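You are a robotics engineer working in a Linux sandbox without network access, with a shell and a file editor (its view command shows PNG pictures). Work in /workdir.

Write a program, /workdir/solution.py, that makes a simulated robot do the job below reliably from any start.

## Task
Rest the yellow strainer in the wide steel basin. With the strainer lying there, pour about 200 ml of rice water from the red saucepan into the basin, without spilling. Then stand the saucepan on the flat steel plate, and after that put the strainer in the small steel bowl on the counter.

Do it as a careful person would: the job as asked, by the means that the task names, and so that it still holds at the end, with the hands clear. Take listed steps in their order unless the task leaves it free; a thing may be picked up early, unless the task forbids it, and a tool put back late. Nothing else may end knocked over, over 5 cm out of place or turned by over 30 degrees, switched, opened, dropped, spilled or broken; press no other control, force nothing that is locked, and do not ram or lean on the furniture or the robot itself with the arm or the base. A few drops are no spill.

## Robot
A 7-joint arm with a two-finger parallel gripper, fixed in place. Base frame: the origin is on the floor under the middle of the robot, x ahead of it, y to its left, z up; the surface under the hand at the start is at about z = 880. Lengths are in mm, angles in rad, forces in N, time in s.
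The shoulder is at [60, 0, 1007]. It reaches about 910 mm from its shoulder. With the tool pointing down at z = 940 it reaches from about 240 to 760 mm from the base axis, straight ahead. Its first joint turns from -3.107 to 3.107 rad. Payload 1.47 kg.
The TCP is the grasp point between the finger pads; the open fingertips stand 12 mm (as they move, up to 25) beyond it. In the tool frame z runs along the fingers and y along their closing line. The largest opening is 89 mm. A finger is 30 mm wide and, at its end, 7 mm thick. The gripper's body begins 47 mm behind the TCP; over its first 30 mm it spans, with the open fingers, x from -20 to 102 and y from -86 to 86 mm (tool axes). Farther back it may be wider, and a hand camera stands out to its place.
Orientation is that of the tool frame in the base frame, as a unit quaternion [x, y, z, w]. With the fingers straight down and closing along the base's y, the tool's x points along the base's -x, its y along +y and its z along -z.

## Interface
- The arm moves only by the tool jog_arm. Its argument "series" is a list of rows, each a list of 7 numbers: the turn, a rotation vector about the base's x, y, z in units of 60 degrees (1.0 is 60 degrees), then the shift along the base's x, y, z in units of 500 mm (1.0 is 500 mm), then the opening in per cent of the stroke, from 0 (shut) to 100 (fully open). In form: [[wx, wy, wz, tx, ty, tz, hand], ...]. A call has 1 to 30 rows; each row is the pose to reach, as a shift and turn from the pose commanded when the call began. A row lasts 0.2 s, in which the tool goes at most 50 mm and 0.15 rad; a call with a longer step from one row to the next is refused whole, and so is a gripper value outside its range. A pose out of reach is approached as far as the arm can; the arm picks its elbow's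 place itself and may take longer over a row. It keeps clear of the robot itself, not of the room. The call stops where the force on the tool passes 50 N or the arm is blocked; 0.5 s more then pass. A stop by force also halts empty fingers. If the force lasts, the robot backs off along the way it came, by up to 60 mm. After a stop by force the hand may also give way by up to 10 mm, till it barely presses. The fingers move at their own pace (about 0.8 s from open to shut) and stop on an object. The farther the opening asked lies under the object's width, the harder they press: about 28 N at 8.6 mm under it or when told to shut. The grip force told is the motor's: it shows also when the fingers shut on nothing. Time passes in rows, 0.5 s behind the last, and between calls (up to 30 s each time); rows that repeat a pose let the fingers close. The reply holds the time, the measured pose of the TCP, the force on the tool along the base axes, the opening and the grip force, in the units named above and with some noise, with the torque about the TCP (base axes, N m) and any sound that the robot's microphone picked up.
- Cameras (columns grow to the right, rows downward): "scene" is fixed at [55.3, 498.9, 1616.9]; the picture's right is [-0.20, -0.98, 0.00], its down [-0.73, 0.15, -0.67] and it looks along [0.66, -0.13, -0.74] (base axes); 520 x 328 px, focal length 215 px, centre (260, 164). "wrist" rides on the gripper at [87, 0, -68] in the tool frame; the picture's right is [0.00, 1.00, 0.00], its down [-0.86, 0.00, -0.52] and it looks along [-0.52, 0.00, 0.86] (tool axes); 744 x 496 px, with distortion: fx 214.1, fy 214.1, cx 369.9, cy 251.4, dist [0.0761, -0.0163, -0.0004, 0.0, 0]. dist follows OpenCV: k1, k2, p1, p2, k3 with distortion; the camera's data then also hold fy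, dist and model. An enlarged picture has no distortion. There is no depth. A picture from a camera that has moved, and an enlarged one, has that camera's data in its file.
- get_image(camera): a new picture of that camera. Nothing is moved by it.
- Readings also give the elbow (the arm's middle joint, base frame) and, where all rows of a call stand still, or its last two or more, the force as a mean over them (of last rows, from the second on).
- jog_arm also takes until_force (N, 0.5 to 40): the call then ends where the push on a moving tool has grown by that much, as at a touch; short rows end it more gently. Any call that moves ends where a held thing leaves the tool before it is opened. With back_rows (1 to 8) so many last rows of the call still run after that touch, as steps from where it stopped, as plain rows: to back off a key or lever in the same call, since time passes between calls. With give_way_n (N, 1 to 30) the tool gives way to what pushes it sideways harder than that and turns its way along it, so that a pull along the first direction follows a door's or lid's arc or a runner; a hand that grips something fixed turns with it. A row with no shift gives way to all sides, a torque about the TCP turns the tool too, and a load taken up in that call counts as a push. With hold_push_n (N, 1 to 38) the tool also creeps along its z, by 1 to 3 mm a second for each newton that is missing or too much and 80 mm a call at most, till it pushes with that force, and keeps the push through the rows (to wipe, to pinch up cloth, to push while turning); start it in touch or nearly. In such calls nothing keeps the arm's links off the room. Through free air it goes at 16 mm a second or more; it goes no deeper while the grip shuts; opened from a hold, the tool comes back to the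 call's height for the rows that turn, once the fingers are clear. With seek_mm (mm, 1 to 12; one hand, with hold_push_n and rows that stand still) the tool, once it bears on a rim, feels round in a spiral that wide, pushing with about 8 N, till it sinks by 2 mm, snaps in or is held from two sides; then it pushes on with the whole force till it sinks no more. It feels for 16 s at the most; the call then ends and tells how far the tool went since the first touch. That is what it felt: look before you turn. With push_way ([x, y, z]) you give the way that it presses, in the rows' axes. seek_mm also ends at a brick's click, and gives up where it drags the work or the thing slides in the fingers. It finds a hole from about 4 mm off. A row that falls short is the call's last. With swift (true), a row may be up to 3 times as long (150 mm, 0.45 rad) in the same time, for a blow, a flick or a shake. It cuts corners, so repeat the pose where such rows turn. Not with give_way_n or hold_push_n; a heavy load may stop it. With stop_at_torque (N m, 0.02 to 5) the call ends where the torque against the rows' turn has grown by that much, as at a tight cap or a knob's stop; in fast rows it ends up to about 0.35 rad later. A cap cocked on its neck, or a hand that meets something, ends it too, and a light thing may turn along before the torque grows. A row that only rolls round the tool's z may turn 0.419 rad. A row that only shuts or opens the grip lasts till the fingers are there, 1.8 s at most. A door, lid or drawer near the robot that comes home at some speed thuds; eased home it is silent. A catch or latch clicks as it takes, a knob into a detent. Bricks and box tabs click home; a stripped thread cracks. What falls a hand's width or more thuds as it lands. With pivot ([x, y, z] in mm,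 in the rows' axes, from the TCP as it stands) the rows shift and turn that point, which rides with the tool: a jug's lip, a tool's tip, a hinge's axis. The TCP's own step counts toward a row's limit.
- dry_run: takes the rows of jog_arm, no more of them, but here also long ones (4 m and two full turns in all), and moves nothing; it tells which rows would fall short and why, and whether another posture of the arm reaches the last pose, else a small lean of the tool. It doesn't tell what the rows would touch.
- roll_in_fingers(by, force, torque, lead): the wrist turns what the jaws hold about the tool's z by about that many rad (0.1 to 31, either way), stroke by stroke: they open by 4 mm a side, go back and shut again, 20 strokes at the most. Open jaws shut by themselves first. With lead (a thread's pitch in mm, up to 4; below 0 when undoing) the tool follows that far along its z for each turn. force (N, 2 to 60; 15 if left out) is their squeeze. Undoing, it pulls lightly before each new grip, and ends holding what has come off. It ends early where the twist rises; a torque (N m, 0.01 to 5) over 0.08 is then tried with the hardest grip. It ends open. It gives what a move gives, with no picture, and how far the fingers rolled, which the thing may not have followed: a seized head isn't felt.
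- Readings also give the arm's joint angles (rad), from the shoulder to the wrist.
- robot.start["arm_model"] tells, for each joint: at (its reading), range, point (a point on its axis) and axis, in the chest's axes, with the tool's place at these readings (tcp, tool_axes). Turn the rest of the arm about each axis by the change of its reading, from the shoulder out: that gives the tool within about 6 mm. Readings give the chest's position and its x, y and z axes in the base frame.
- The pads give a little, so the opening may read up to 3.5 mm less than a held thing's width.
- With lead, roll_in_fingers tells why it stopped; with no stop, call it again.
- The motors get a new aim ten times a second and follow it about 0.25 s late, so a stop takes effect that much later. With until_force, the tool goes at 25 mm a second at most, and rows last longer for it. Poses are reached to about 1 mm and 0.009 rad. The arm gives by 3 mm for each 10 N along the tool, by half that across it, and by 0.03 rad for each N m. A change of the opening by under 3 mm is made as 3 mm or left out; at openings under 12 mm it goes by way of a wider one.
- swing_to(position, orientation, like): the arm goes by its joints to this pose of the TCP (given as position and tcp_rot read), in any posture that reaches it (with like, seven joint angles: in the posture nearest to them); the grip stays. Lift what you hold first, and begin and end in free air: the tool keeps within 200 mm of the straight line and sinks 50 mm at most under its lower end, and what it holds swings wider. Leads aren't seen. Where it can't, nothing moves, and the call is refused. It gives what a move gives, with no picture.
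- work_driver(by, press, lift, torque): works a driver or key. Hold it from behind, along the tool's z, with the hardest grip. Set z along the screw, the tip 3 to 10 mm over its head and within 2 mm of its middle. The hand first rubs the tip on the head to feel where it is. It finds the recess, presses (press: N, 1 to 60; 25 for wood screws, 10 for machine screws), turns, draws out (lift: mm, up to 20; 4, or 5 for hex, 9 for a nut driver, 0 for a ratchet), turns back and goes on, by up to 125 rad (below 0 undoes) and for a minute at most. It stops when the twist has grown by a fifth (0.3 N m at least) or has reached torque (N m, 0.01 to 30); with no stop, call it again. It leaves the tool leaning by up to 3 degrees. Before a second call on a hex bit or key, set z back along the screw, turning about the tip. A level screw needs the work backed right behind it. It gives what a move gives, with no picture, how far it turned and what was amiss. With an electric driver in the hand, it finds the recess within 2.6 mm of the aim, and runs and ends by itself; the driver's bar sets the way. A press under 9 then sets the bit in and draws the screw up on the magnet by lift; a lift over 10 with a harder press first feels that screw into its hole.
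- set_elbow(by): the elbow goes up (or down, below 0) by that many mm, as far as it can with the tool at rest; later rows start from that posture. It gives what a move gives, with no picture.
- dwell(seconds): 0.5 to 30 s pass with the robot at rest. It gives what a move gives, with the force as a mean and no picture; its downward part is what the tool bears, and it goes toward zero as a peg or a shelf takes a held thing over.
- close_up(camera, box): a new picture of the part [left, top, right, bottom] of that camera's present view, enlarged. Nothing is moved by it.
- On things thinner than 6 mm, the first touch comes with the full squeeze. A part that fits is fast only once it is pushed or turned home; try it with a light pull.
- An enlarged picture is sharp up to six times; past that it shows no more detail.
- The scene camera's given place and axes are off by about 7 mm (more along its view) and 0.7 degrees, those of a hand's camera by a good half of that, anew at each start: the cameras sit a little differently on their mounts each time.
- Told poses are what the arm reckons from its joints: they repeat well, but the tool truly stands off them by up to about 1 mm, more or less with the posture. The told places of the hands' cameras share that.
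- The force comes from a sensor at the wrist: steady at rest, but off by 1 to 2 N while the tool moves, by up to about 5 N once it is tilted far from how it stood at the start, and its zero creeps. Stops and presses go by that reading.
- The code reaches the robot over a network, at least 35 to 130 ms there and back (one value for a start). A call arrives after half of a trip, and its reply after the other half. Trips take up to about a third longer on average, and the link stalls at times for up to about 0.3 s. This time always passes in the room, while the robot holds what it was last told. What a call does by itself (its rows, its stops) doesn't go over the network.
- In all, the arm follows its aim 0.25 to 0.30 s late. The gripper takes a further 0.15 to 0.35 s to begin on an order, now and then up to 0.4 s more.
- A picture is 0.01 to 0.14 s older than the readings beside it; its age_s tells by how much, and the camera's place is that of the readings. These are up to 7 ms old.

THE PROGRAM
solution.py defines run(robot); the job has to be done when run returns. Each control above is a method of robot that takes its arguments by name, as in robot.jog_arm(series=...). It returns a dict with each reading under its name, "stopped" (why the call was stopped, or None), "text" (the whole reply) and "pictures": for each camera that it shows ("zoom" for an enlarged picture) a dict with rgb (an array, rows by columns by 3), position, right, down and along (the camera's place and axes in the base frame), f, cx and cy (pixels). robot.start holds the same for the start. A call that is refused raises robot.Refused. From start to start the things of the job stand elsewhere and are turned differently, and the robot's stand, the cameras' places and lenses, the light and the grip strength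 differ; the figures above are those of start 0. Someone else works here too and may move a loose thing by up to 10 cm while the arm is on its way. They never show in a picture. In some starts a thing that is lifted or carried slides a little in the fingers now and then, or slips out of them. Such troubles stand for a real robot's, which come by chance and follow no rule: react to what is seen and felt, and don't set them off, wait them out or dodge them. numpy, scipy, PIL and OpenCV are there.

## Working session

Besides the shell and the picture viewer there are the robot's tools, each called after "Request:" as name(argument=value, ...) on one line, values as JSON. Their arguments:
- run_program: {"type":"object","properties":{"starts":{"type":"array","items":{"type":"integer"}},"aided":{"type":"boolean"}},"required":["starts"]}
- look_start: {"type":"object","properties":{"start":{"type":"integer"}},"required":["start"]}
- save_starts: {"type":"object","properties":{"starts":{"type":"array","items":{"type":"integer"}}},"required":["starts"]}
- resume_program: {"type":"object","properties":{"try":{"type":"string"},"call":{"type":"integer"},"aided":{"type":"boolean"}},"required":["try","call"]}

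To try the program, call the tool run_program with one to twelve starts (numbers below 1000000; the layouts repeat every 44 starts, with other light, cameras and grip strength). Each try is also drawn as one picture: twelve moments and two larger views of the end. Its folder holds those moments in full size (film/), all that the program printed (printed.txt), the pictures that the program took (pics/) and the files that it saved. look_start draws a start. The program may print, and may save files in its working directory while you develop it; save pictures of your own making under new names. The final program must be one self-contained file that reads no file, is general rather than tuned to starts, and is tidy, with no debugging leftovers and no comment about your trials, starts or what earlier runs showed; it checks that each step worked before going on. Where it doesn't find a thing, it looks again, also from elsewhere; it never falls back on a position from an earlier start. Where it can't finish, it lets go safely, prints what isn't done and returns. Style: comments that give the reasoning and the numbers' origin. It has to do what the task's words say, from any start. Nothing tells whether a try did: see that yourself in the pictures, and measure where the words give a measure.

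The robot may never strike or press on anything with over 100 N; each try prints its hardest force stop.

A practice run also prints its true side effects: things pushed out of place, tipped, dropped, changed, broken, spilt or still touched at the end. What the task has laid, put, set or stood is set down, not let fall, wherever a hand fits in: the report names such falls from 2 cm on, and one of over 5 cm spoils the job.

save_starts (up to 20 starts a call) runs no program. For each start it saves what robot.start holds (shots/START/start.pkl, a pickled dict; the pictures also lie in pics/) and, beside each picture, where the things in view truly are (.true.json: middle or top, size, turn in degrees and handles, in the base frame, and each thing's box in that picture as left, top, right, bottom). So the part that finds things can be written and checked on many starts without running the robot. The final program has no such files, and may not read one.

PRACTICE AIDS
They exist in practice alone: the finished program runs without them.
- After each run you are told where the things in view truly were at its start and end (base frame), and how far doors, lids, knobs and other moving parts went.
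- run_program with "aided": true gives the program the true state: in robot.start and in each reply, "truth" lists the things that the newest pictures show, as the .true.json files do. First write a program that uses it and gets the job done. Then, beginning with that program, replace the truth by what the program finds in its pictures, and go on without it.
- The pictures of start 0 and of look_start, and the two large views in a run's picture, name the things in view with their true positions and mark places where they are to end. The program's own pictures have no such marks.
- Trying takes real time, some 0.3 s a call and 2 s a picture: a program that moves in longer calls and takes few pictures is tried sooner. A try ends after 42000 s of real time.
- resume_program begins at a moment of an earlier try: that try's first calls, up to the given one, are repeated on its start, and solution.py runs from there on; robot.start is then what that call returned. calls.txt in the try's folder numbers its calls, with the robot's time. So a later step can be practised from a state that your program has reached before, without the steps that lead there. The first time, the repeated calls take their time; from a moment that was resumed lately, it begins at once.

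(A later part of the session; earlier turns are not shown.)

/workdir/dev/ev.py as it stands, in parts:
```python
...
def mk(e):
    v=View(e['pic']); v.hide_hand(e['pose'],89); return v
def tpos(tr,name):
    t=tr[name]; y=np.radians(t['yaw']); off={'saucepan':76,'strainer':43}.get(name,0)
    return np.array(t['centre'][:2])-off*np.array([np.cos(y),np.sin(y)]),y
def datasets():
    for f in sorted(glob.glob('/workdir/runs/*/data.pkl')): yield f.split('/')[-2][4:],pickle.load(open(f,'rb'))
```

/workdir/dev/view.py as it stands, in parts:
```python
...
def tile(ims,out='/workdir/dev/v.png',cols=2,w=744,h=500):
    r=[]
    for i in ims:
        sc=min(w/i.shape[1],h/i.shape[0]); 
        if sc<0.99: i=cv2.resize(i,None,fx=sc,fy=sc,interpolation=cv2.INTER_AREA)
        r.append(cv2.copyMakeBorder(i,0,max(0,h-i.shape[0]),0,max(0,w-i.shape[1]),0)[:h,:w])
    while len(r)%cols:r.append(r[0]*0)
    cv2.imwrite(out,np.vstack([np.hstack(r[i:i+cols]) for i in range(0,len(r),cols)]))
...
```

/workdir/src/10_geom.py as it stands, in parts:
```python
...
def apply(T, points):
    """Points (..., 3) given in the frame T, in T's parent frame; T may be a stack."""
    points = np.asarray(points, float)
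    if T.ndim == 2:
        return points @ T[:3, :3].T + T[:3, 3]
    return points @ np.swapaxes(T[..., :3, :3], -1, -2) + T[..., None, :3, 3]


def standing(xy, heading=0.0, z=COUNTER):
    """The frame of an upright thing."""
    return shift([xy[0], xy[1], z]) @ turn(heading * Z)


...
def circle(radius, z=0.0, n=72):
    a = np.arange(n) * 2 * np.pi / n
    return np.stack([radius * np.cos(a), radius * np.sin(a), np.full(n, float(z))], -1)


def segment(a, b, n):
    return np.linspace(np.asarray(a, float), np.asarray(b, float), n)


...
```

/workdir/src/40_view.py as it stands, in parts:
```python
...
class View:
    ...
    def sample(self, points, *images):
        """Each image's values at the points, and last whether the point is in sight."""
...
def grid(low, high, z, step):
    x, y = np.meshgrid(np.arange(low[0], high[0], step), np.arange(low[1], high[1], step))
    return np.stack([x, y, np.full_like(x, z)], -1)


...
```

```bash
cd /workdir; ls; ls src dev runs; cat src/00_head.py src/10_geom.py src/20_kin.py src/30_arm.py
```

```text
dev
pics
runs
shots
solution.py
src
start0
dev:
cal.pkl
collect.py
ev.py
kin.py
lib0.py
m_scene0.png
m_wrist0.png
mont.py
pour1.py
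pr.sh
rect.py
t1.py
t2.py
t3.py
t4.py
v.png
view.py

runs:
003_start0
004_start17
005_start17
006_start17
007_start17
008_start17
009_start17
010_start17
011_start17
012_start0
012_start10
012_start5
013_start1
013_start11
013_start12
013_start2
013_start23
013_start27
013_start3
013_start4
013_start6
013_start7
013_start8
013_start9

src:
00_head.py
10_geom.py
20_kin.py
30_arm.py
40_view.py
45_things.py
import cv2
import numpy as np
from scipy.spatial.transform import Rotation

COUNTER = 880.0
SHOULDER = np.array([60.0, 0.0, 1007.0])
STROKE = 89.0
STRETCHED = 0.40
ARM_RADIUS = 65.0
HAND_POINTS = np.array([[0, 0, 25], [102, 0, -47], [102, 0, -90], [0, 86, -55], [0, -86, -55], [-40, 0, -60], [-45, 0, -150], [45, 0, -150],[0,50,-150],[0,-50,-150]], float)
BRISK = (48.0, 0.14)
from collections import namedtuple
Vessel = namedtuple("Vessel", "name radius height")
BASIN = Vessel("steel basin", 101.7, 78.5)
BOWL = Vessel("steel bowl", 68.5, 53.0)
PLATE = Vessel("steel plate", 106.5, 19.0)
PAN = Vessel("saucepan", 80.5, 75.0)
from scipy.optimize import least_squares, minimize
FLOOR = 4.0
CUP_RADIUS, CUP_DEPTH, CUP_FOOT, STRAINER_TIP, HANDLE_THICKNESS = 41.0, 40.0, 28.0, 152.0, 5.0
HANDLE_RISE = ([85, 130, 175, 232], [67, 76, 82, 83])
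# ---------------------------------------------------------------- frames

X, Y, Z = np.eye(3)
DOWN = np.diag([1.0, -1.0, -1.0, 1.0])      # fingers down, camera side toward +x


class Trouble(Exception):
    """A step did not work; the text says why."""


def shift(v):
    T = np.eye(4)
    T[:3, 3] = v
    return T


def turn(rotvec):
    T = np.eye(4)
    T[:3, :3] = Rotation.from_rotvec(rotvec).as_matrix()
    return T


def apply(T, points):
    """Points (..., 3) given in the frame T, in T's parent frame; T may be a stack."""
    points = np.asarray(points, float)
    if T.ndim == 2:
        return points @ T[:3, :3].T + T[:3, 3]
    return points @ np.swapaxes(T[..., :3, :3], -1, -2) + T[..., None, :3, 3]


def standing(xy, heading=0.0, z=COUNTER):
    """The frame of an upright thing."""
    return shift([xy[0], xy[1], z]) @ turn(heading * Z)


def heading_of(T):
    return np.arctan2(T[1, 0], T[0, 0])


def tilt_of(T):
    return np.arccos(np.clip(T[2, 2], -1, 1))


def angle_between(A, B):
    return np.arccos(np.clip((np.trace(A[:3, :3].T @ B[:3, :3]) - 1) / 2, -1, 1))


def wrap(angle):
    return (angle + np.pi) % (2 * np.pi) - np.pi


def circle(radius, z=0.0, n=72):
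    a = np.arange(n) * 2 * np.pi / n
    return np.stack([radius * np.cos(a), radius * np.sin(a), np.full(n, float(z))], -1)


def segment(a, b, n):
    return np.linspace(np.asarray(a, float), np.asarray(b, float), n)


def polar(point):
    """Azimuth and distance of a point, seen from above the shoulder."""
    dx, dy = point[0] - SHOULDER[0], point[1] - SHOULDER[1]
    return np.arctan2(dy, dx), np.hypot(dx, dy)


def to_arm_terms(T):
    """Tool poses as (azimuth, radius, z, twist against the azimuth, two leans).

    A straight line in these terms goes round the robot, never winds the last joint
    through its gap, and keeps a level load level.
    """
    dx, dy = T[..., 0, 3] - SHOULDER[0], T[..., 1, 3] - SHOULDER[1]
    azimuth = np.arctan2(dy, dx)
    R = T[..., :3, :3] @ DOWN[:3, :3]
    heading = np.arctan2(R[..., 1, 0] - R[..., 0, 1], R[..., 0, 0] + R[..., 1, 1])
    lean = (Rotation.from_rotvec(-heading[..., None] * Z) * Rotation.from_matrix(R)).as_rotvec()
    return np.stack([azimuth, np.hypot(dx, dy), T[..., 2, 3], wrap(heading - azimuth),
                     lean[..., 0], lean[..., 1]], -1)


def from_arm_terms(terms):
    azimuth, radius, z, twist, lean_x, lean_y = np.moveaxis(terms, -1, 0)
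    R = (Rotation.from_rotvec((azimuth + twist)[..., None] * Z)
         * Rotation.from_rotvec(np.stack([lean_x, lean_y, 0 * z], -1))).as_matrix()
    T = np.zeros(z.shape + (4, 4))
    T[..., :3, :3] = R @ DOWN[:3, :3]
    T[..., 0, 3] = SHOULDER[0] + radius * np.cos(azimuth)
    T[..., 1, 3] = SHOULDER[1] + radius * np.sin(azimuth)
    T[..., 2, 3], T[..., 3, 3] = z, 1
    return T


def line(A, B):
    """The straight way between two poses, as a function of fractions from 0 to 1."""
    rotvec = Rotation.from_matrix(B[:3, :3] @ A[:3, :3].T).as_rotvec()

    def way(fractions):
        T = np.tile(np.eye(4), (len(fractions), 1, 1))
        T[:, :3, :3] = Rotation.from_rotvec(np.outer(fractions, rotvec)).as_matrix() @ A[:3, :3]
        T[:, :3, 3] = A[:3, 3] + np.outer(fractions, B[:3, 3] - A[:3, 3])
        return T
    return way


def arc(A, B):
    """The way round the robot between two poses, as a function of fractions."""
    a, b = to_arm_terms(A), to_arm_terms(B)
    return lambda fractions: from_arm_terms(a + np.outer(fractions, b - a))


def steps_needed(way, mm, rad):
    """How many even steps keep each one under these sizes."""
    T = way(np.linspace(0, 1, 13))
    length = np.linalg.norm(np.diff(T[:, :3, 3], axis=0), axis=1).max() * 12
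    angle = max(angle_between(A, B) for A, B in zip(T, T[1:])) * 12
    return max(1, int(np.ceil(max(length / mm, angle / rad))))


def sampled(ways, mm=45.0, rad=0.2):
    return np.concatenate([way(np.linspace(0, 1, steps_needed(way, mm, rad) + 1)[1:])
                           for way in ways])
# ---------------------------------------------------------------- the arm's reach

class Kinematics:
    """The arm as robot.start describes it; every method works on stacks of postures."""

    def __init__(self, start):
        model = start["arm_model"]
        chest = np.array(start["chest axes"]).T
        origin = np.array(start["chest position"])
        self.zero = np.array(model["at"])
        self.limits = np.array(model["range"])
        self.limits[3, 0] = STRETCHED
        self.points = np.array(model["point"]) @ chest.T + origin
        axes = np.array(model["axis"]) @ chest.T
        self.axes = axes / np.linalg.norm(axes, axis=1, keepdims=True)
        self.cross = [np.cross(np.eye(3), axis) for axis in self.axes]
        self.tool = shift(chest @ model["tcp"] + origin)
        self.tool[:3, :3] = Rotation.from_matrix(chest @ np.array(model["tool_axes"]).T).as_matrix()

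    def forward(self, q):
        """Tool poses, and a point on and the direction of each joint's axis."""
        T = np.tile(np.eye(4), (len(q), 1, 1))
        points, axes = np.empty((2, len(q), 7, 3))
        for i, K in enumerate(self.cross):
            points[:, i] = T[:, :3, :3] @ self.points[i] + T[:, :3, 3]
            axes[:, i] = T[:, :3, :3] @ self.axes[i]
            angle = (q[:, i] - self.zero[i])[:, None, None]
            T[:, :3, :3] = T[:, :3, :3] @ (np.eye(3) + np.sin(angle) * K + (1 - np.cos(angle)) * K @ K)
            T[:, :3, 3] = points[:, i] - T[:, :3, :3] @ self.points[i]
        return T @ self.tool, points, axes

    def step(self, q, goals, rounds=2):
        """Least joint motion toward the goals, which is how the robot follows rows."""
        for _ in range(rounds):
            T, points, axes = self.forward(q)
            # 300 mm, a link's length, makes shifts and turns comparable.
            move = (goals[:, :3, 3] - T[:, :3, 3]) / 300
            spin = np.cross(T[:, :3, :3], goals[:, :3, :3], axis=1).sum(2) / 2
            J = np.concatenate([np.cross(axes, T[:, None, :3, 3] - points) / 300, axes], 2)
            error = np.concatenate([move, spin], 1)[..., None]
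            change = (J @ np.linalg.solve(np.swapaxes(J, 1, 2) @ J + 1e-3 * np.eye(6), error))[..., 0]
            q = q + change / np.maximum(1, np.abs(change).max(1, keepdims=True) / 0.5)
            q[:, 3] = np.maximum(q[:, 3], STRETCHED + 0.02)
        return q

    def natural(self, goals):
        """Elbow-up postures for these poses, led there from the middle of the reach."""
        terms = to_arm_terms(goals)
        q = np.tile([0.0, 0.0, 0.0, 1.6, 0.0, 1.54, 0.0], (len(goals), 1))
        q[:, 0], q[:, 6] = terms[:, 0], -terms[:, 3]
        begin = to_arm_terms(self.forward(q)[0])
        begin[:, 3] = terms[:, 3]
        for fraction in np.linspace(0, 1, 7)[1:]:
            q = self.step(q, from_arm_terms(begin + fraction * (terms - begin)), 1)
        return self.step(q, goals, 3)

    def trace(self, q, poses):
        """The postures that the arm goes through along these poses, from posture q."""
        postures = [np.array([q], float)]
        for T in poses:
            postures.append(self.step(postures[-1], T[None]))
        return np.concatenate(postures[1:])

    def slack(self, q, goals, load=None):
        """How far the postures are from trouble, in rad; 200 mm of clearance counts as 1.

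        load holds points of a carried thing, in the tool frame.
        """
        T, points, _ = self.forward(q)
        joints = np.minimum(q - self.limits[:, 0], self.limits[:, 1] - q).min(1)
        missed = np.linalg.norm(T[:, :3, 3] - goals[:, :3, 3], axis=1) > 4
        hand = apply(T, HAND_POINTS)
        if load is not None:
            hand = np.concatenate([hand, apply(T, load)], 1)
        column = distance_to_segment(hand, SHOULDER - 400 * Z, SHOULDER)
        upper_arm = distance_to_segment(hand, SHOULDER, points[:, 2, None])
        clear = np.minimum(column, upper_arm).min(1) - ARM_RADIUS
        # Elbow and wrist have to stay above what stands on the counter.
        clear = np.minimum(clear, points[:, 3:6, 2].min(1) - ARM_RADIUS - (COUNTER + 90))
        return np.where(missed, -1.0, np.minimum(joints, clear / 200))


def distance_to_segment(points, a, b):
    along = b - a
    t = np.clip(((points - a) * along).sum(-1) / (along * along).sum(-1), 0, 1)
    return np.linalg.norm(points - a - t[..., None] * along, axis=-1)
# ---------------------------------------------------------------- moving

class Arm:
    """Moves the tool along ways of absolute poses and checks that it got there."""

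    def __init__(self, robot):
        self.robot = robot
        self.kinematics = Kinematics(robot.start)
        self.reply = robot.start
        self.pose = self.measured()             # the commanded pose, which rows refer to
        self.opening = STROKE

    def measured(self):
        T = shift(self.reply["position"])
        T[:3, :3] = Rotation.from_quat(self.reply["tcp_rot"]).as_matrix()
        return T

    @property
    def joints(self):
        return np.array(self.reply["joint angles"])

    @property
    def width(self):
        return self.reply["grip_width"]

    def rows(self, poses):
        turns = Rotation.from_matrix(poses[:, :3, :3] @ self.pose[:3, :3].T).as_rotvec() / (np.pi / 3)
        shifts = (poses[:, :3, 3] - self.pose[:3, 3]) / 500
        return np.c_[turns, shifts, np.full(len(poses), 100 * self.opening / STROKE)].tolist()

    def jog(self, poses, **options):
        """One call. Returns None if it ran through, else why it did not."""
        self.reply = self.robot.jog_arm(series=self.rows(poses), **options)
        reached = self.measured()
        short = (np.linalg.norm(reached[:3, 3] - poses[-1, :3, 3]) > 6
                 or angle_between(reached, poses[-1]) > 0.07)
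        why = self.reply["stopped"] or ("fell short" if short else None)
        self.pose = reached if why else poses[-1].copy()
        return why

    def follow(self, ways, pace=BRISK):
        """Run the ways, each call speeding up and slowing down smoothly."""
        for way in ways:
            # A cosine ramp's fastest row is pi/2 times the mean; a call has 30 rows.
            rows = int(np.ceil(steps_needed(way, *pace) * np.pi / 2))
            calls = int(np.ceil(rows / 30))
            ramp = (1 - np.cos(np.linspace(0, np.pi, int(np.ceil(rows / calls)) + 1)[1:])) / 2
            for i in range(calls):
                why = self.jog(way((i + ramp) / calls))
                if why:
                    raise Trouble(f"a move ended early ({why})")

    def move(self, goal, pace=BRISK):
        self.follow([line(self.pose, goal)], pace)

    def feel(self, goal, force, mm=2.0):
        """Creep toward the goal in rows of that many mm; True if a touch ended it."""
        way = line(self.pose, goal)
        poses = way(np.linspace(0, 1, steps_needed(way, mm, 0.05) + 1)[1:])
        for i in range(0, len(poses), 30):
            why = self.jog(poses[i:i + 30], until_force=force)
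            if why == "fell short":
                raise Trouble("a place is out of reach")
            if why:
                return True
        return False

    def grip(self, opening):
        self.opening = opening
        self.jog(self.pose[None])

    def rest(self, seconds):
        """Stand still; returns the mean force on the tool."""
        self.reply = self.robot.dwell(seconds=seconds)
        return np.array(self.reply["mean force"])

    def slack_along(self, poses, load=None):
        return self.kinematics.slack(self.kinematics.trace(self.joints, poses), poses, load).min()

    def robot_agrees(self, poses):
        """The robot's own check of a way, which knows its true shape and the camera's pole."""
        keep = np.unique(np.linspace(0, len(poses) - 1, 30).round().astype(int))
        try:
            return "would fall short" not in self.robot.dry_run(series=self.rows(poses[keep]))
        except self.robot.Refused:
            return True                          # too long to be checked in one piece

    def swing(self, goal):
        """Go to the goal by the joints, into the elbow-up posture."""
        try:
            self.reply = self.robot.swing_to(
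                position=goal[:3, 3].tolist(),
                orientation=Rotation.from_matrix(goal[:3, :3]).as_quat().tolist(),
                like=self.kinematics.natural(goal[None])[0].tolist())
        except self.robot.Refused:
            return False
        self.pose = self.measured()
        return not self.reply["stopped"]

    def picture(self, camera="wrist"):
        return View(self.robot.get_image(camera=camera)["pictures"][camera])

    def close_up(self, camera, box):
        return View(self.robot.close_up(camera=camera, box=[int(v) for v in box])["pictures"]["zoom"])
```

```bash
cd /workdir; cat src/40_view.py src/45_things.py
```

```text
# ---------------------------------------------------------------- pictures

class View:
    """A picture with its camera, and a mask of the pixels that show the room."""

    def __init__(self, picture):
        self.rgb = np.asarray(picture["rgb"], np.float32)
        self.position = np.asarray(picture["position"], float)
        self.axes = np.array([picture["right"], picture["down"], picture["along"]], float)
        self.focal = np.array([picture["f"], picture.get("fy") or picture["f"]], float)
        self.centre = np.array([picture["cx"], picture["cy"]], float)
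        self.dist = np.zeros(5) if picture.get("dist") is None else np.asarray(picture["dist"], float)
        self.free = np.ones(self.rgb.shape[:2], np.float32)
        # Green tells steel and the pan's grey lip from both the counter and the red wall;
        # its logarithm makes edges independent of the light.
        self.light = np.log(self.rgb[..., 1] + 12)
        red, green, blue = np.moveaxis(self.rgb, -1, 0)
        self.yellow = (np.minimum(red, green) - blue) / (green + 40)
        self.red = (red - green) / (red + green + 40)

    def correct(self, error):
        """Apply a mounting error: a shift and a turn, both in the camera's own axes."""
        self.position = self.position + error[:3] @ self.axes
        self.axes = Rotation.from_rotvec(error[3:]).as_matrix() @ self.axes

    def project(self, points):
        """Pixels of base-frame points; those behind or far beside the camera land outside."""
        local = (np.asarray(points, float) - self.position) @ self.axes.T
        depth = np.maximum(local[..., 2], 1e-3)
        x, y = local[..., 0] / depth, local[..., 1] / depth
        k1, k2, p1, p2, k3 = self.dist
        r2 = np.minimum(x * x + y * y, 4.0)      # the lens model folds back beyond this
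        gain = 1 + r2 * (k1 + r2 * (k2 + r2 * k3))
        if self.dist.any():
            x, y = (x * gain + 2 * p1 * x * y + p2 * (r2 + 2 * x * x),
                    y * gain + 2 * p2 * x * y + p1 * (r2 + 2 * y * y))
        return np.clip(np.stack([x, y], -1) * self.focal + self.centre - 0.5, -5000, 5000)

    def sample(self, points, *images):
        """Each image's values at the points, and last whether the point is in sight."""
        uv = self.project(points).astype(np.float32)
        flat = uv.reshape(-1, 2)
        flat = np.pad(flat, ((0, -len(flat) % 1000), (0, 0))).reshape(-1, 1000, 2)
        count, shape = uv[..., 0].size, uv.shape[:-1]
        values = [cv2.remap(image, flat, None, cv2.INTER_LINEAR, borderMode=cv2.BORDER_REPLICATE)
                  for image in images]
        values.append(cv2.remap(self.free, flat, None, cv2.INTER_LINEAR) > 0.99)
        return [value.ravel()[:count].reshape(shape) for value in values]

    def hide(self, corners, margin):
        """Mask the convex body with these corners, grown by that many mm at its distance."""
        pairs = np.linspace(corners[:, None], corners[None], 5).reshape(-1, 3)
        pairs = pairs[(pairs - self.position) @ self.axes[2] > 5]
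        if len(pairs) < 3:
            return
        hull = cv2.convexHull(self.project(pairs).round().astype(np.int32))
        grow = margin * self.focal[0] / np.linalg.norm(corners.mean(0) - self.position)
        cv2.fillConvexPoly(self.free, hull, 0)
        cv2.polylines(self.free, [hull], True, 0, max(1, int(2 * grow)))

    def hide_hand(self, tool, width):
        """Mask the fingers, their links and the gripper's body."""
        def body(*outline, half=16):
            return apply(tool, [(x, y, z) for y, z in outline for x in (-half, half)])

        inner, tip = width / 2, fingertip(width)
        for side in (1, -1):
            self.hide(body((side * inner, tip), (side * (inner + 8), tip),
                           (side * inner, tip - 50), (side * (inner + 15), tip - 50)), 5)
            self.hide(body((side * (inner + 3), tip - 45), (side * (inner + 22), tip - 45),
                           (side * 10, -80), (side * (inner + 45), -70), half=18), 5)
        self.hide(body((-55, -56), (55, -56), (-55, -90), (55, -90), half=38), 1)


def fingertip(width):
    """How far the fingertips stand beyond the TCP: 24.3 mm shut (by touch), 12 mm open."""
    return 24.3 - 12.3 * (width / STROKE) ** 2


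def grid(low, high, z, step):
    x, y = np.meshgrid(np.arange(low[0], high[0], step), np.arange(low[1], high[1], step))
    return np.stack([x, y, np.full_like(x, z)], -1)


def rim_scores(views, vessel, low, high, step=2.0):
    """For each place between low and high, the share of a vessel's rim that shows there.

    Every rim is lighter inside than out, so the picture's slope points at its middle.
    """
    n = int(vessel.radius / step) + 3
    plane = grid(np.subtract(low, n * step), np.add(high, n * step), COUNTER + vessel.height, step)
    x, y = np.meshgrid(np.arange(-n, n + 1.0), np.arange(-n, n + 1.0))
    distance = np.hypot(x, y) + 1e-9
    ring = np.maximum(0, 1 - np.abs(distance - vessel.radius / step))
    ring /= ring.sum()
    total, sight = 0, 0
    for view in views:
        light, seen = view.sample(plane, view.light)
        seen = cv2.erode(seen.astype(np.float32), np.ones((5, 5)))
        light = cv2.GaussianBlur(light, (0, 0), 1.0)
        gx, gy = (cv2.Sobel(light, cv2.CV_32F, *order) / (8 * step) for order in ((1, 0), (0, 1)))
        weight = seen / (np.hypot(gx, gy) + 0.03)        # strong edges all count alike
        score = -(cv2.filter2D(gx * weight, -1, ring * x / distance)
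                  + cv2.filter2D(gy * weight, -1, ring * y / distance))
        if len(views) > 1:                               # views disagree by the camera's error
            score = 0.9 * cv2.dilate(score, np.ones((5, 5))) + 0.1 * score
        total, sight = total + score, sight + cv2.filter2D(seen, -1, ring)
    inner = np.s_[n:-n, n:-n]
    return plane[inner][..., :2], (total / (sight + 0.25))[inner]


def find_edges(view, image, points, normals, reach):
    """Along each normal, where the image falls most steeply: offset in mm, and by what share."""
    offsets = np.arange(-reach - 1.5, reach + 1.51, 0.25)
    values, seen = view.sample(points[:, None] + offsets[:, None] * normals[:, None], image)
    values = cv2.GaussianBlur(values, (0, 0), sigmaX=2, sigmaY=0.01)
    before, after = values[:, :-12], values[:, 12:]
    best = (before - after).argmax(1)
    rows = np.arange(len(points))
    share = (before - after)[rows, best] / (before[rows, best] + 12)
    inside = seen.all(1) & (best > 0) & (best < before.shape[1] - 1)
    return offsets[6:-6][best], np.where(inside, share, 0)


def robust_fit(A, b, scale, prior):
    """Least squares that gives up on points a few scales off; also returns the inliers."""
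    weight = np.ones(len(b))
    for width in (8, 4, 2, 1, 1, 1):
        solution = np.linalg.solve(A.T @ (A * weight[:, None]) + np.diag(prior), A.T @ (b * weight))
        weight = 1 / (1 + ((b - A @ solution) / (scale * width)) ** 2) ** 2
    return solution, np.abs(b - A @ solution) < 2 * scale


def fit_rim(view, vessel, centre, reach=6):
    """A rim's middle and its edge points; None unless enough of the right circle shows."""
    normals = circle(1.0, n=120)
    radius = vessel.radius
    for reach in (reach, 4, 3):
        points = np.r_[centre, COUNTER + vessel.height] + radius * normals
        offsets, falls = find_edges(view, view.rgb[..., 1], points, normals, reach)
        good = np.flatnonzero(falls > 0.1)
        if len(good) < 35:
            return None
        A = np.c_[normals[good, :2], np.ones(len(good))]
        change, inliers = robust_fit(A, offsets[good], 0.8, prior=[1e-3, 1e-3, 3.0])
        centre, radius = centre + change[:2], radius + change[2]
    in_sight = view.sample(points)[0].sum()
    if inliers.sum() < max(35, 0.55 * in_sight) or abs(radius / vessel.radius - 1) > 0.05:
        return None
    return centre, (points + offsets[:, None] * normals)[good[inliers]]


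def find_rim(view, vessel, near, reach):
    """A vessel within reach (mm) of a place, as fit_rim gives it."""
    places, scores = rim_scores([view], vessel, near - reach, near + reach)
    fits = []
    for _ in range(3):                                   # a glint can outscore the rim
        peak = places.reshape(-1, 2)[scores.argmax()]
        scores[np.linalg.norm(places - peak, axis=-1) < 8] = -1
        fits.append(fit_rim(view, vessel, peak))
    return max(filter(None, fits), key=lambda fit: len(fit[1]), default=None)


def mounting_error(views, places):
    """The hand camera's error that makes the rims agree between the views."""
    vessels, sightings = list(places), []
    for view in views:
        for i, vessel in enumerate(vessels):
            found = find_rim(view, vessel, places[vessel], 20)
            if found:
                sightings.append((view, i, (found[1][::3] - view.position) @ view.axes.T))

    def misfit(unknowns):
        error, things = unknowns[:6], unknowns[6:].reshape(-1, 3)
        spin = Rotation.from_rotvec(error[3:]).as_matrix()
        # The priors are the stated mounting errors; an edge shows within a mm of its rim.
        out = [error / ([5.0] * 3 + [0.008] * 3), things[:, 2] / 0.3, things[:, :2].ravel() / 50]
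        for view, i, rays in sightings:
            eye, rays = view.position + error[:3] @ view.axes, rays @ spin @ view.axes
            hits = eye[:2] + rays[:, :2] * (COUNTER + vessels[i].height - eye[2]) / rays[:, 2:]
            out.append(np.linalg.norm(hits - places[vessels[i]] - things[i, :2], axis=1)
                       - vessels[i].radius - things[i, 2])
        return np.concatenate(out)

    return least_squares(misfit, np.zeros(6 + 3 * len(vessels)), loss="soft_l1", x_scale="jac").x[:6]
# ---------------------------------------------------------------- the strainer and the pan

def strainer_outline():
    """Points and outward normals of the strainer's flat top.

    Its frame sits in the middle of the cup's mouth, x along the handle.
    """
    cup = circle(1.0, n=48)
    cup = cup[np.abs(cup[:, 1]) > 0.5]                   # handle and loop cover the rest
    end = circle(1.0, n=14)
    tip, loop = end[end[:, 0] > 0.3], end[end[:, 0] < -0.3]
    points = [CUP_RADIUS * cup, 13 * tip + (STRAINER_TIP - 13) * X, 13 * loop - 53 * X]
    normals = [cup, tip, loop]
    for side in (1, -1):
        points.append(segment([58, 12.5 * side, 0], [138, 13.5 * side, 0], 14))
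        normals.append(np.tile(side * Y, (14, 1)))
    return np.concatenate(points), np.concatenate(normals)


def strainer_frames(xy, headings, z, tilts):
    """Strainer frames with the handle raised by the tilts; the arguments broadcast."""
    x, y, headings, z, tilts = np.broadcast_arrays(xy[..., 0], xy[..., 1], headings, z, tilts)
    T = np.tile(np.eye(4), (x.size, 1, 1))
    T[:, :3, :3] = Rotation.from_euler("ZY", np.c_[headings.ravel(), -tilts.ravel()]).as_matrix()
    T[:, :3, 3] = np.c_[x.ravel(), y.ravel(), z.ravel()]
    return T


def resting_in(vessel, centre, xy, headings):
    """Frames of the strainer with its cup on a vessel's floor and its handle on the rim."""
    offset = xy - centre
    along = offset[..., 0] * np.cos(headings) + offset[..., 1] * np.sin(headings)
    across = (offset ** 2).sum(-1) - along ** 2
    to_rim = np.maximum(np.sqrt(np.maximum((vessel.radius - 3) ** 2 - across, 0)) - along, 45)
    tilts = 0.2
    for _ in range(8):
        mouth = FLOOR + CUP_DEPTH * np.cos(tilts) + CUP_FOOT * np.sin(tilts)
        tilts = np.arctan2(vessel.height + HANDLE_THICKNESS - mouth, to_rim)
    return strainer_frames(xy, headings, COUNTER + mouth, tilts)


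def strainer_scores(view, frames):
    """How well each frame puts yellow inside the outline and none outside; 1 is perfect."""
    points, normals = strainer_outline()
    yellow = cv2.GaussianBlur(np.clip((view.yellow - 0.15) / 0.2, 0, 1), (0, 0), 1.0)
    inside, seen = view.sample(apply(frames, points - 4 * normals), yellow)
    outside, seen_too = view.sample(apply(frames, points + 7 * normals), yellow)
    seen &= seen_too
    return ((inside - outside) * seen).sum(1) / (seen.sum(1) + 6)


def fit_strainer(view, frames, freedom):
    """The best of these frames, refined on the outline; None if the outline isn't there.

    freedom: how far the refining may shift (mm) and turn (rad) it, in its own axes.
    """
    frame = frames[strainer_scores(view, frames).argmax()]
    points, normals = strainer_outline()
    yellow = 255 * np.clip(view.yellow, 0, 0.6) * np.minimum(view.rgb[..., 1] / 160, 1)
    moved = np.zeros(6)
    for reach in (9, 5, 3, 3):
        offsets, falls = find_edges(view, yellow, apply(frame, points), normals @ frame[:3, :3].T, reach)
        good = falls > 0.2
        if good.sum() < 16:
            return None
        # A point that moves shows where its ray from the camera meets the top's plane.
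        rays = points - apply(np.linalg.inv(frame), view.position)
        effect = normals - Z * ((normals * rays).sum(1) / rays[:, 2])[:, None]
        A = np.c_[effect, np.cross(points, effect)][good]
        total, inliers = robust_fit(A, offsets[good] + A @ moved, 0.8, 2.0 / np.square(freedom))
        frame = frame @ shift((total - moved)[:3]) @ turn((total - moved)[3:])
        moved = total
    in_sight = view.sample(apply(frame, points))[0].sum()
    return frame if inliers.sum() >= max(16, 0.5 * in_sight) else None


def spread(centre, reach, step, turns=48):
    """Places round a centre, and headings, shaped to broadcast against each other."""
    places = grid(centre - reach, centre + reach + 1, 0.0, step)[..., :2].reshape(-1, 1, 2)
    return places, np.arange(turns) * 2 * np.pi / turns


def find_strainer_on_counter(view, low, high):
    """The strainer's frame where it stands on the counter between low and high, or None."""
    plane = grid(low, high, COUNTER + CUP_DEPTH, 3.0)
    yellow, red, seen = view.sample(plane, view.yellow, view.red)
    blobs = ((yellow > 0.25) & (red < 0.08) & seen).astype(np.uint8)
    _, _, stats, middles = cv2.connectedComponentsWithStats(blobs)
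    for i in 1 + np.argsort(-stats[1:, cv2.CC_STAT_AREA])[:3]:
        if stats[i, cv2.CC_STAT_AREA] * 9 < 2500:        # the whole top has about 7000 mm2
            break
        places, headings = spread(np.add(low, 3.0 * middles[i]), 48, 6.0)
        frame = fit_strainer(view, strainer_frames(places, headings, COUNTER + CUP_DEPTH, 0.0),
                             [20, 20, 1.5, 0.015, 0.015, 0.3])
        if frame is not None:
            return frame
    return None


def find_strainer_in(view, vessel, centre):
    places, headings = spread(centre, vessel.radius - 45, 6.0)
    return fit_strainer(view, resting_in(vessel, centre, places, headings), [20, 20, 3, 0.05, 0.04, 0.3])


def handle_scores(view, centre):
    """For headings a degree apart, the evidence that the pan's handle points there."""
    frames = strainer_frames(centre, np.radians(np.arange(360)), COUNTER, 0.0)
    light = cv2.medianBlur(view.light, 3)
    blue = cv2.medianBlur(np.log((view.rgb[..., 2] + 12) / (view.rgb[..., 0] + 12)), 3)

    def strips(radii, half, gap):
        """Light and blueness on the handle and on either side, for each heading and radius."""
        heights = np.interp(radii, *HANDLE_RISE)
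        lanes = np.array([-gap - 3, -gap, -half, 0, half, gap, gap + 3])
        points = np.stack(np.broadcast_arrays(radii[:, None], lanes, heights[:, None]), -1)
        values = view.sample(apply(frames, points.reshape(-1, 3)), light, blue)
        lights, blues, seen = (v.reshape(360, len(radii), 7) for v in values)
        return [[v[..., 2:5].mean(-1) - v[..., side].mean(-1) for side in (np.s_[:2], np.s_[5:])]
                for v in (lights, blues)], lights[..., 2:5].mean(-1), seen.all(-1)

    # The steel bracket is lighter than both its sides; the grip is dark and bluish.
    (steps, _), _, seen = strips(np.arange(84.0, 93, 2), 5, 14)
    bracket = (np.clip(np.minimum(*steps), 0, 1) * seen).mean(1)
    (steps, tints), level, seen = strips(np.arange(102.0, 222, 4), 6, 16)
    marks = np.clip(np.minimum(*tints) / 0.08, -0.5, 1) + np.clip(np.minimum(*np.abs(steps)) / 0.3, 0, 1)
    return bracket + (marks * seen * (level < np.log(170))).mean(1)


def find_pan(view, near, reach):
    """The pan's frame (middle of its foot, x along the handle), or None."""
    found = find_rim(view, PAN, near, reach)
    if not found:
        return None
    scores = handle_scores(view, found[0])
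    best = scores.argmax()
    away = np.abs(wrap(np.radians(np.arange(360) - best))) > 0.3
    if scores[best] < 0.6 or scores[best] < 1.4 * scores[away].max():
        return None
    return standing(found[0], np.radians(best))
```

```bash
cd /workdir; cat dev/ev.py dev/t3.py dev/t4.py dev/collect.py dev/view.py dev/pr.sh; nproc; free -g
```

```text
import glob,pickle,time,sys,re
sys.path.insert(0,'/workdir/dev')
for f in sorted(glob.glob('/workdir/src/[0-4]*.py')): exec(compile(open(f).read(),f,'exec'))
np.set_printoptions(precision=2,suppress=True,linewidth=170)
def mk(e):
    v=View(e['pic']); v.hide_hand(e['pose'],89); return v
def tpos(tr,name):
    t=tr[name]; y=np.radians(t['yaw']); off={'saucepan':76,'strainer':43}.get(name,0)
    return np.array(t['centre'][:2])-off*np.array([np.cos(y),np.sin(y)]),y
def datasets():
    for f in sorted(glob.glob('/workdir/runs/*/data.pkl')): yield f.split('/')[-2][4:],pickle.load(open(f,'rb'))
exec(open('/workdir/dev/ev.py').read())
cal={}
for name,d in datasets():
    vs=[mk(d[k]) for k in d if k.startswith('survey')]; tr=d['scene']['truth']; s=name.ljust(8); t=time.time()
    st=pickle.load(open(f'/workdir/shots/{name[5:]}/start.pkl','rb')); T=shift(st['position']); T[:3,:3]=Rotation.from_quat(st['tcp_rot']).as_matrix()
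    v0=mk(dict(pic=st['pictures']['wrist'],pose=T))
    places={}; s2=''
    for V in (BASIN,PLATE,PAN,BOWL):
        P,S=rim_scores(vs,V,(-150,-800),(1000,1000),3.0); c,_=tpos(tr,V.name); near=np.linalg.norm(P-c,axis=-1)<20
        for W,p in places.items(): S[np.linalg.norm(P-p,axis=-1)<V.radius+W.radius-40]=0
        places[V]=P.reshape(-1,2)[S.argmax()]; s2+=f" {S[near].max():.2f}/{S[~near].max():.2f}"
    err=mounting_error(vs+[v0],places); cal[name]=err
    for V in places:
        c,_=tpos(tr,V.name); v=mk(d[V.name]); v.correct(err); r=find_rim(v,V,c,130)
        if r: 
            az,_=polar(c); e=r[0]-c; s+=f"|{e@[np.cos(az),np.sin(az)]:4.1f} {e@[-np.sin(az),np.cos(az)]:4.1f} r{np.linalg.norm(r[1][:,:2]-r[0],axis=1).mean()-V.radius:4.1f} {len(r[1]):3d}"
        else: s+='|NONE'
    print(s,s2,err[:3].round(0),np.degrees(err[3:]).round(1),f'{time.time()-t:.1f}')
pickle.dump(cal,open('/workdir/dev/cal.pkl','wb'))
exec(open('/workdir/dev/ev.py').read())
for name,d in datasets():
    vs=[mk(d[k]) for k in d if k.startswith('survey')]; tr=d['scene']['truth']; s=name.ljust(8); t=time.time()
    st=pickle.load(open(f'/workdir/shots/{name[5:]}/start.pkl','rb')); T=shift(st['position']); T[:3,:3]=Rotation.from_quat(st['tcp_rot']).as_matrix()
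    v0=mk(dict(pic=st['pictures']['wrist'],pose=T))
    places={V:tpos(tr,V.name)[0]+3 for V in (BASIN,PLATE,PAN,BOWL)}
    err=mounting_error(vs+[v0],places)
    def cv(k):
        v=mk(d[k]); v.correct(err); return v
    for V in places:
        c,_=tpos(tr,V.name); r=find_rim(cv(V.name),V,c,130)
        s+=f"|{np.linalg.norm(r[0]-c):3.1f} r{np.linalg.norm(r[1][:,:2]-r[0],axis=1).mean()-V.radius:4.1f}" if r else '|NONE'
    c,y=tpos(tr,'saucepan'); s+=' H'
    for k in ['saucepan','panzoom']:
        v=cv(k); r=find_rim(v,PAN,c,130); sc=handle_scores(v,r[0]); b=sc.argmax(); aw=np.abs(wrap(np.radians(np.arange(360)-b)))>.3
        s+=f" {np.degrees(wrap(np.radians(b)-y)):3.0f} {sc[b]:.2f}/{sc[aw].max():.2f}"
    c,y=tpos(tr,'strainer'); s+=' S'
    for k in [k for k in d if k.startswith('survey')]+['strainer']:
        F=find_strainer_on_counter(cv(k),(-150,-800),(1000,1000))
        s+=' -' if F is None else f" {np.linalg.norm(F[:2,3]-c):.0f},{np.degrees(wrap(heading_of(F)-y)):.0f}"
    print(s,f'z{F[2,3]:.0f} {time.time()-t:.1f}')
import pickle
class View:
    def __init__(s,d): s.d=d
def camera_pose(point, pitch, mount):
    az,_=polar(point)
    T=turn(az*Z)@turn(-pitch*Y)@DOWN
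    T[:3,3]=np.asarray(point)-T[:3,:3]@mount
    return T
def at(az,r,z): return np.array([60+r*np.cos(az),r*np.sin(az),z])
def proj(c,P):
    d=np.asarray(P,float)-c['position']; z=d@c['along']; x=d@c['right']/z; y=d@c['down']/z
    k1,k2,p1,p2,k3=c['dist']; r=x*x+y*y; g=1+r*(k1+r*(k2+r*k3))
    return np.stack([c['cx']+c['f']*x*g,c['cy']+c['f']*y*g],-1)
def run(robot):
    a=Arm(robot); w=robot.start['pictures']['wrist']
    mount=apply(np.linalg.inv(a.pose),w['position']); al=a.pose[:3,:3].T@w['along']; nadir=np.arctan2(-al[0],al[2])

    az0,_=polar(a.pose[:3,3]); out={}; tr={t['name']:t for t in robot.start['truth']}
    ok=a.swing(camera_pose(at(az0,450,1400),nadir,mount)); print('swing failed') if not ok else 0
    def snap(name):
        o=robot.get_image(camera='wrist'); tr.update({t['name']:t for t in o['truth']}); out[name]=dict(pic=o['pictures']['wrist'],truth=dict(tr),pose=a.measured()); return o
    for i,az in enumerate([-0.8,-0.15,0.5,1.15][::1 if az0<0.2 else -1]):
        a.follow([arc(a.pose,camera_pose(at(az,450,1420),nadir,mount))]); snap(f'survey{i}')
    o=robot.get_image(camera='scene'); out['scene']=dict(pic=o['pictures']['scene'],truth=dict(tr),pose=a.measured())
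    names=sorted(['strainer','steel basin','saucepan','steel plate','steel bowl'],key=lambda n:polar(tr[n]['centre'])[0],reverse=bool(az0<0.2))
    for n in names:
        t=tr[n]; c=np.array(t['centre']); az,r=polar(c)
        rc=np.clip(r-30,380,680); pitch=nadir+np.arctan2(r-rc,340)-0.2
        try: a.follow([arc(a.pose,camera_pose(at(az,rc,1270),pitch,mount))])
        except Trouble as e: print(n,e,a.reply['text'])
        o=snap(n)
        if n=='saucepan':
            uv=proj(o['pictures']['wrist'],c+circle(170,30)); lo,hi=np.maximum(uv.min(0),0),np.minimum(uv.max(0),[744,496])
            o=robot.close_up(camera='wrist',box=[int(v) for v in (*lo,*hi)]); out['panzoom']=dict(pic=o['pictures']['zoom'],truth=dict(tr),pose=a.measured())
    pickle.dump(out,open('data.pkl','wb'))
import sys,pickle,cv2,numpy as np
def load(f):
    if f.endswith('.pkl'):
        o=pickle.load(open(f,'rb')); p=list(o['pictures'].values())[0]; return p['rgb'][:,:,::-1].copy()
    return cv2.imread(f)
def tile(ims,out='/workdir/dev/v.png',cols=2,w=744,h=500):
    r=[]
    for i in ims:
        sc=min(w/i.shape[1],h/i.shape[0]); 
        if sc<0.99: i=cv2.resize(i,None,fx=sc,fy=sc,interpolation=cv2.INTER_AREA)
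        r.append(cv2.copyMakeBorder(i,0,max(0,h-i.shape[0]),0,max(0,w-i.shape[1]),0)[:h,:w])
    while len(r)%cols:r.append(r[0]*0)
    cv2.imwrite(out,np.vstack([np.hstack(r[i:i+cols]) for i in range(0,len(r),cols)]))
if __name__=='__main__':
    tile([load(f) for f in sys.argv[1:]])
#!/bin/bash
sed -e "s/tcp_r=\[[^]]*\]//; s/stopp=None//; s/.size.: \[[^]]*\],//; s/\"joints allow[^\"]*\"//; s/ \[\]$//" $1/printed.txt | cut -c1-${2:-170}
2
               total        used        free      shared  buff/cache   available
Mem:               3           0           3           0           0           3
Swap:              0           0           0
```

```bash
cd /workdir; cat > dev/t5.py <<'E'
exec(open('/workdir/dev/ev.py').read())
from view import tile
ims=[]
for name,d in datasets():
    tr=d['scene']['truth']; c,y=tpos(tr,'strainer')
    v=mk(d['strainer'])
    F=standing(c,y,920)
    pts=apply(F,segment([60,0,0],[140,0,0],10)); R,G,B,seen=v.sample(pts,*[np.ascontiguousarray(v.rgb[...,i]) for i in range(3)])
    p2=apply(F,circle(20,-30)); R2,G2,B2,seen=v.sample(p2,*[np.ascontiguousarray(v.rgb[...,i]) for i in range(3)])
    ye,re_,_=v.sample(pts,v.yellow,v.red)
    print(name,np.median([R,G,B],1),np.median([R2,G2,B2],1),np.median(ye).round(2),np.median(re_).round(2))
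    P=grid([-90,-70],[180,70],0,1.0); im=np.dstack(v.sample(apply(F,P),*[np.ascontiguousarray(v.rgb[...,i]) for i in (2,1,0)])[:3]).astype(np.uint8); ims.append(im)
tile(ims,cols=5,w=270,h=140)
E
python3 dev/t5.py
```

```text
start0 [218.71 221.75 134.39] [136.58 137.83 132.05] 0.32 -0.01
start10 [191.22 194.88 112.07] [141.98 142.97 147.07] 0.34 -0.01
start5 [191.67 198.32 108.69] [141.44 145.13 143.24] 0.35 -0.01
start1 [158.11 162.59  89.31] [116.5  118.53 118.  ] 0.34 -0.01
start11 [180.79 175.29  99.05] [136.01 131.29 129.39] 0.35 0.01
start12 [191.59 191.01 104.81] [139.77 138.24 136.21] 0.37 0.0
start2 [183.82 193.7  115.91] [127.27 134.65 133.01] 0.29 -0.02
start23 [154.99 162.37  95.41] [114.16 118.55 124.1 ] 0.29 -0.02
start27 [180.3  185.42 108.26] [133.88 135.51 140.98] 0.32 -0.01
start3 [181.28 185.81 112.53] [112.06 114.01 109.34] 0.31 -0.01
start4 [169.45 180.18 104.4 ] [117.13 123.28 126.65] 0.29 -0.03
start6 [223.65 228.99 139.41] [148.16 152.07 144.94] 0.31 -0.01
start7 [253.99 254.5  167.35] [168.68 174.17 166.84] 0.29 -0.0
start8 [195.96 190.16 102.28] [147.12 141.77 137.29] 0.38 0.01
start9 [227.18 223.56 132.91] [149.91 144.49 134.56] 0.35 0.01
```

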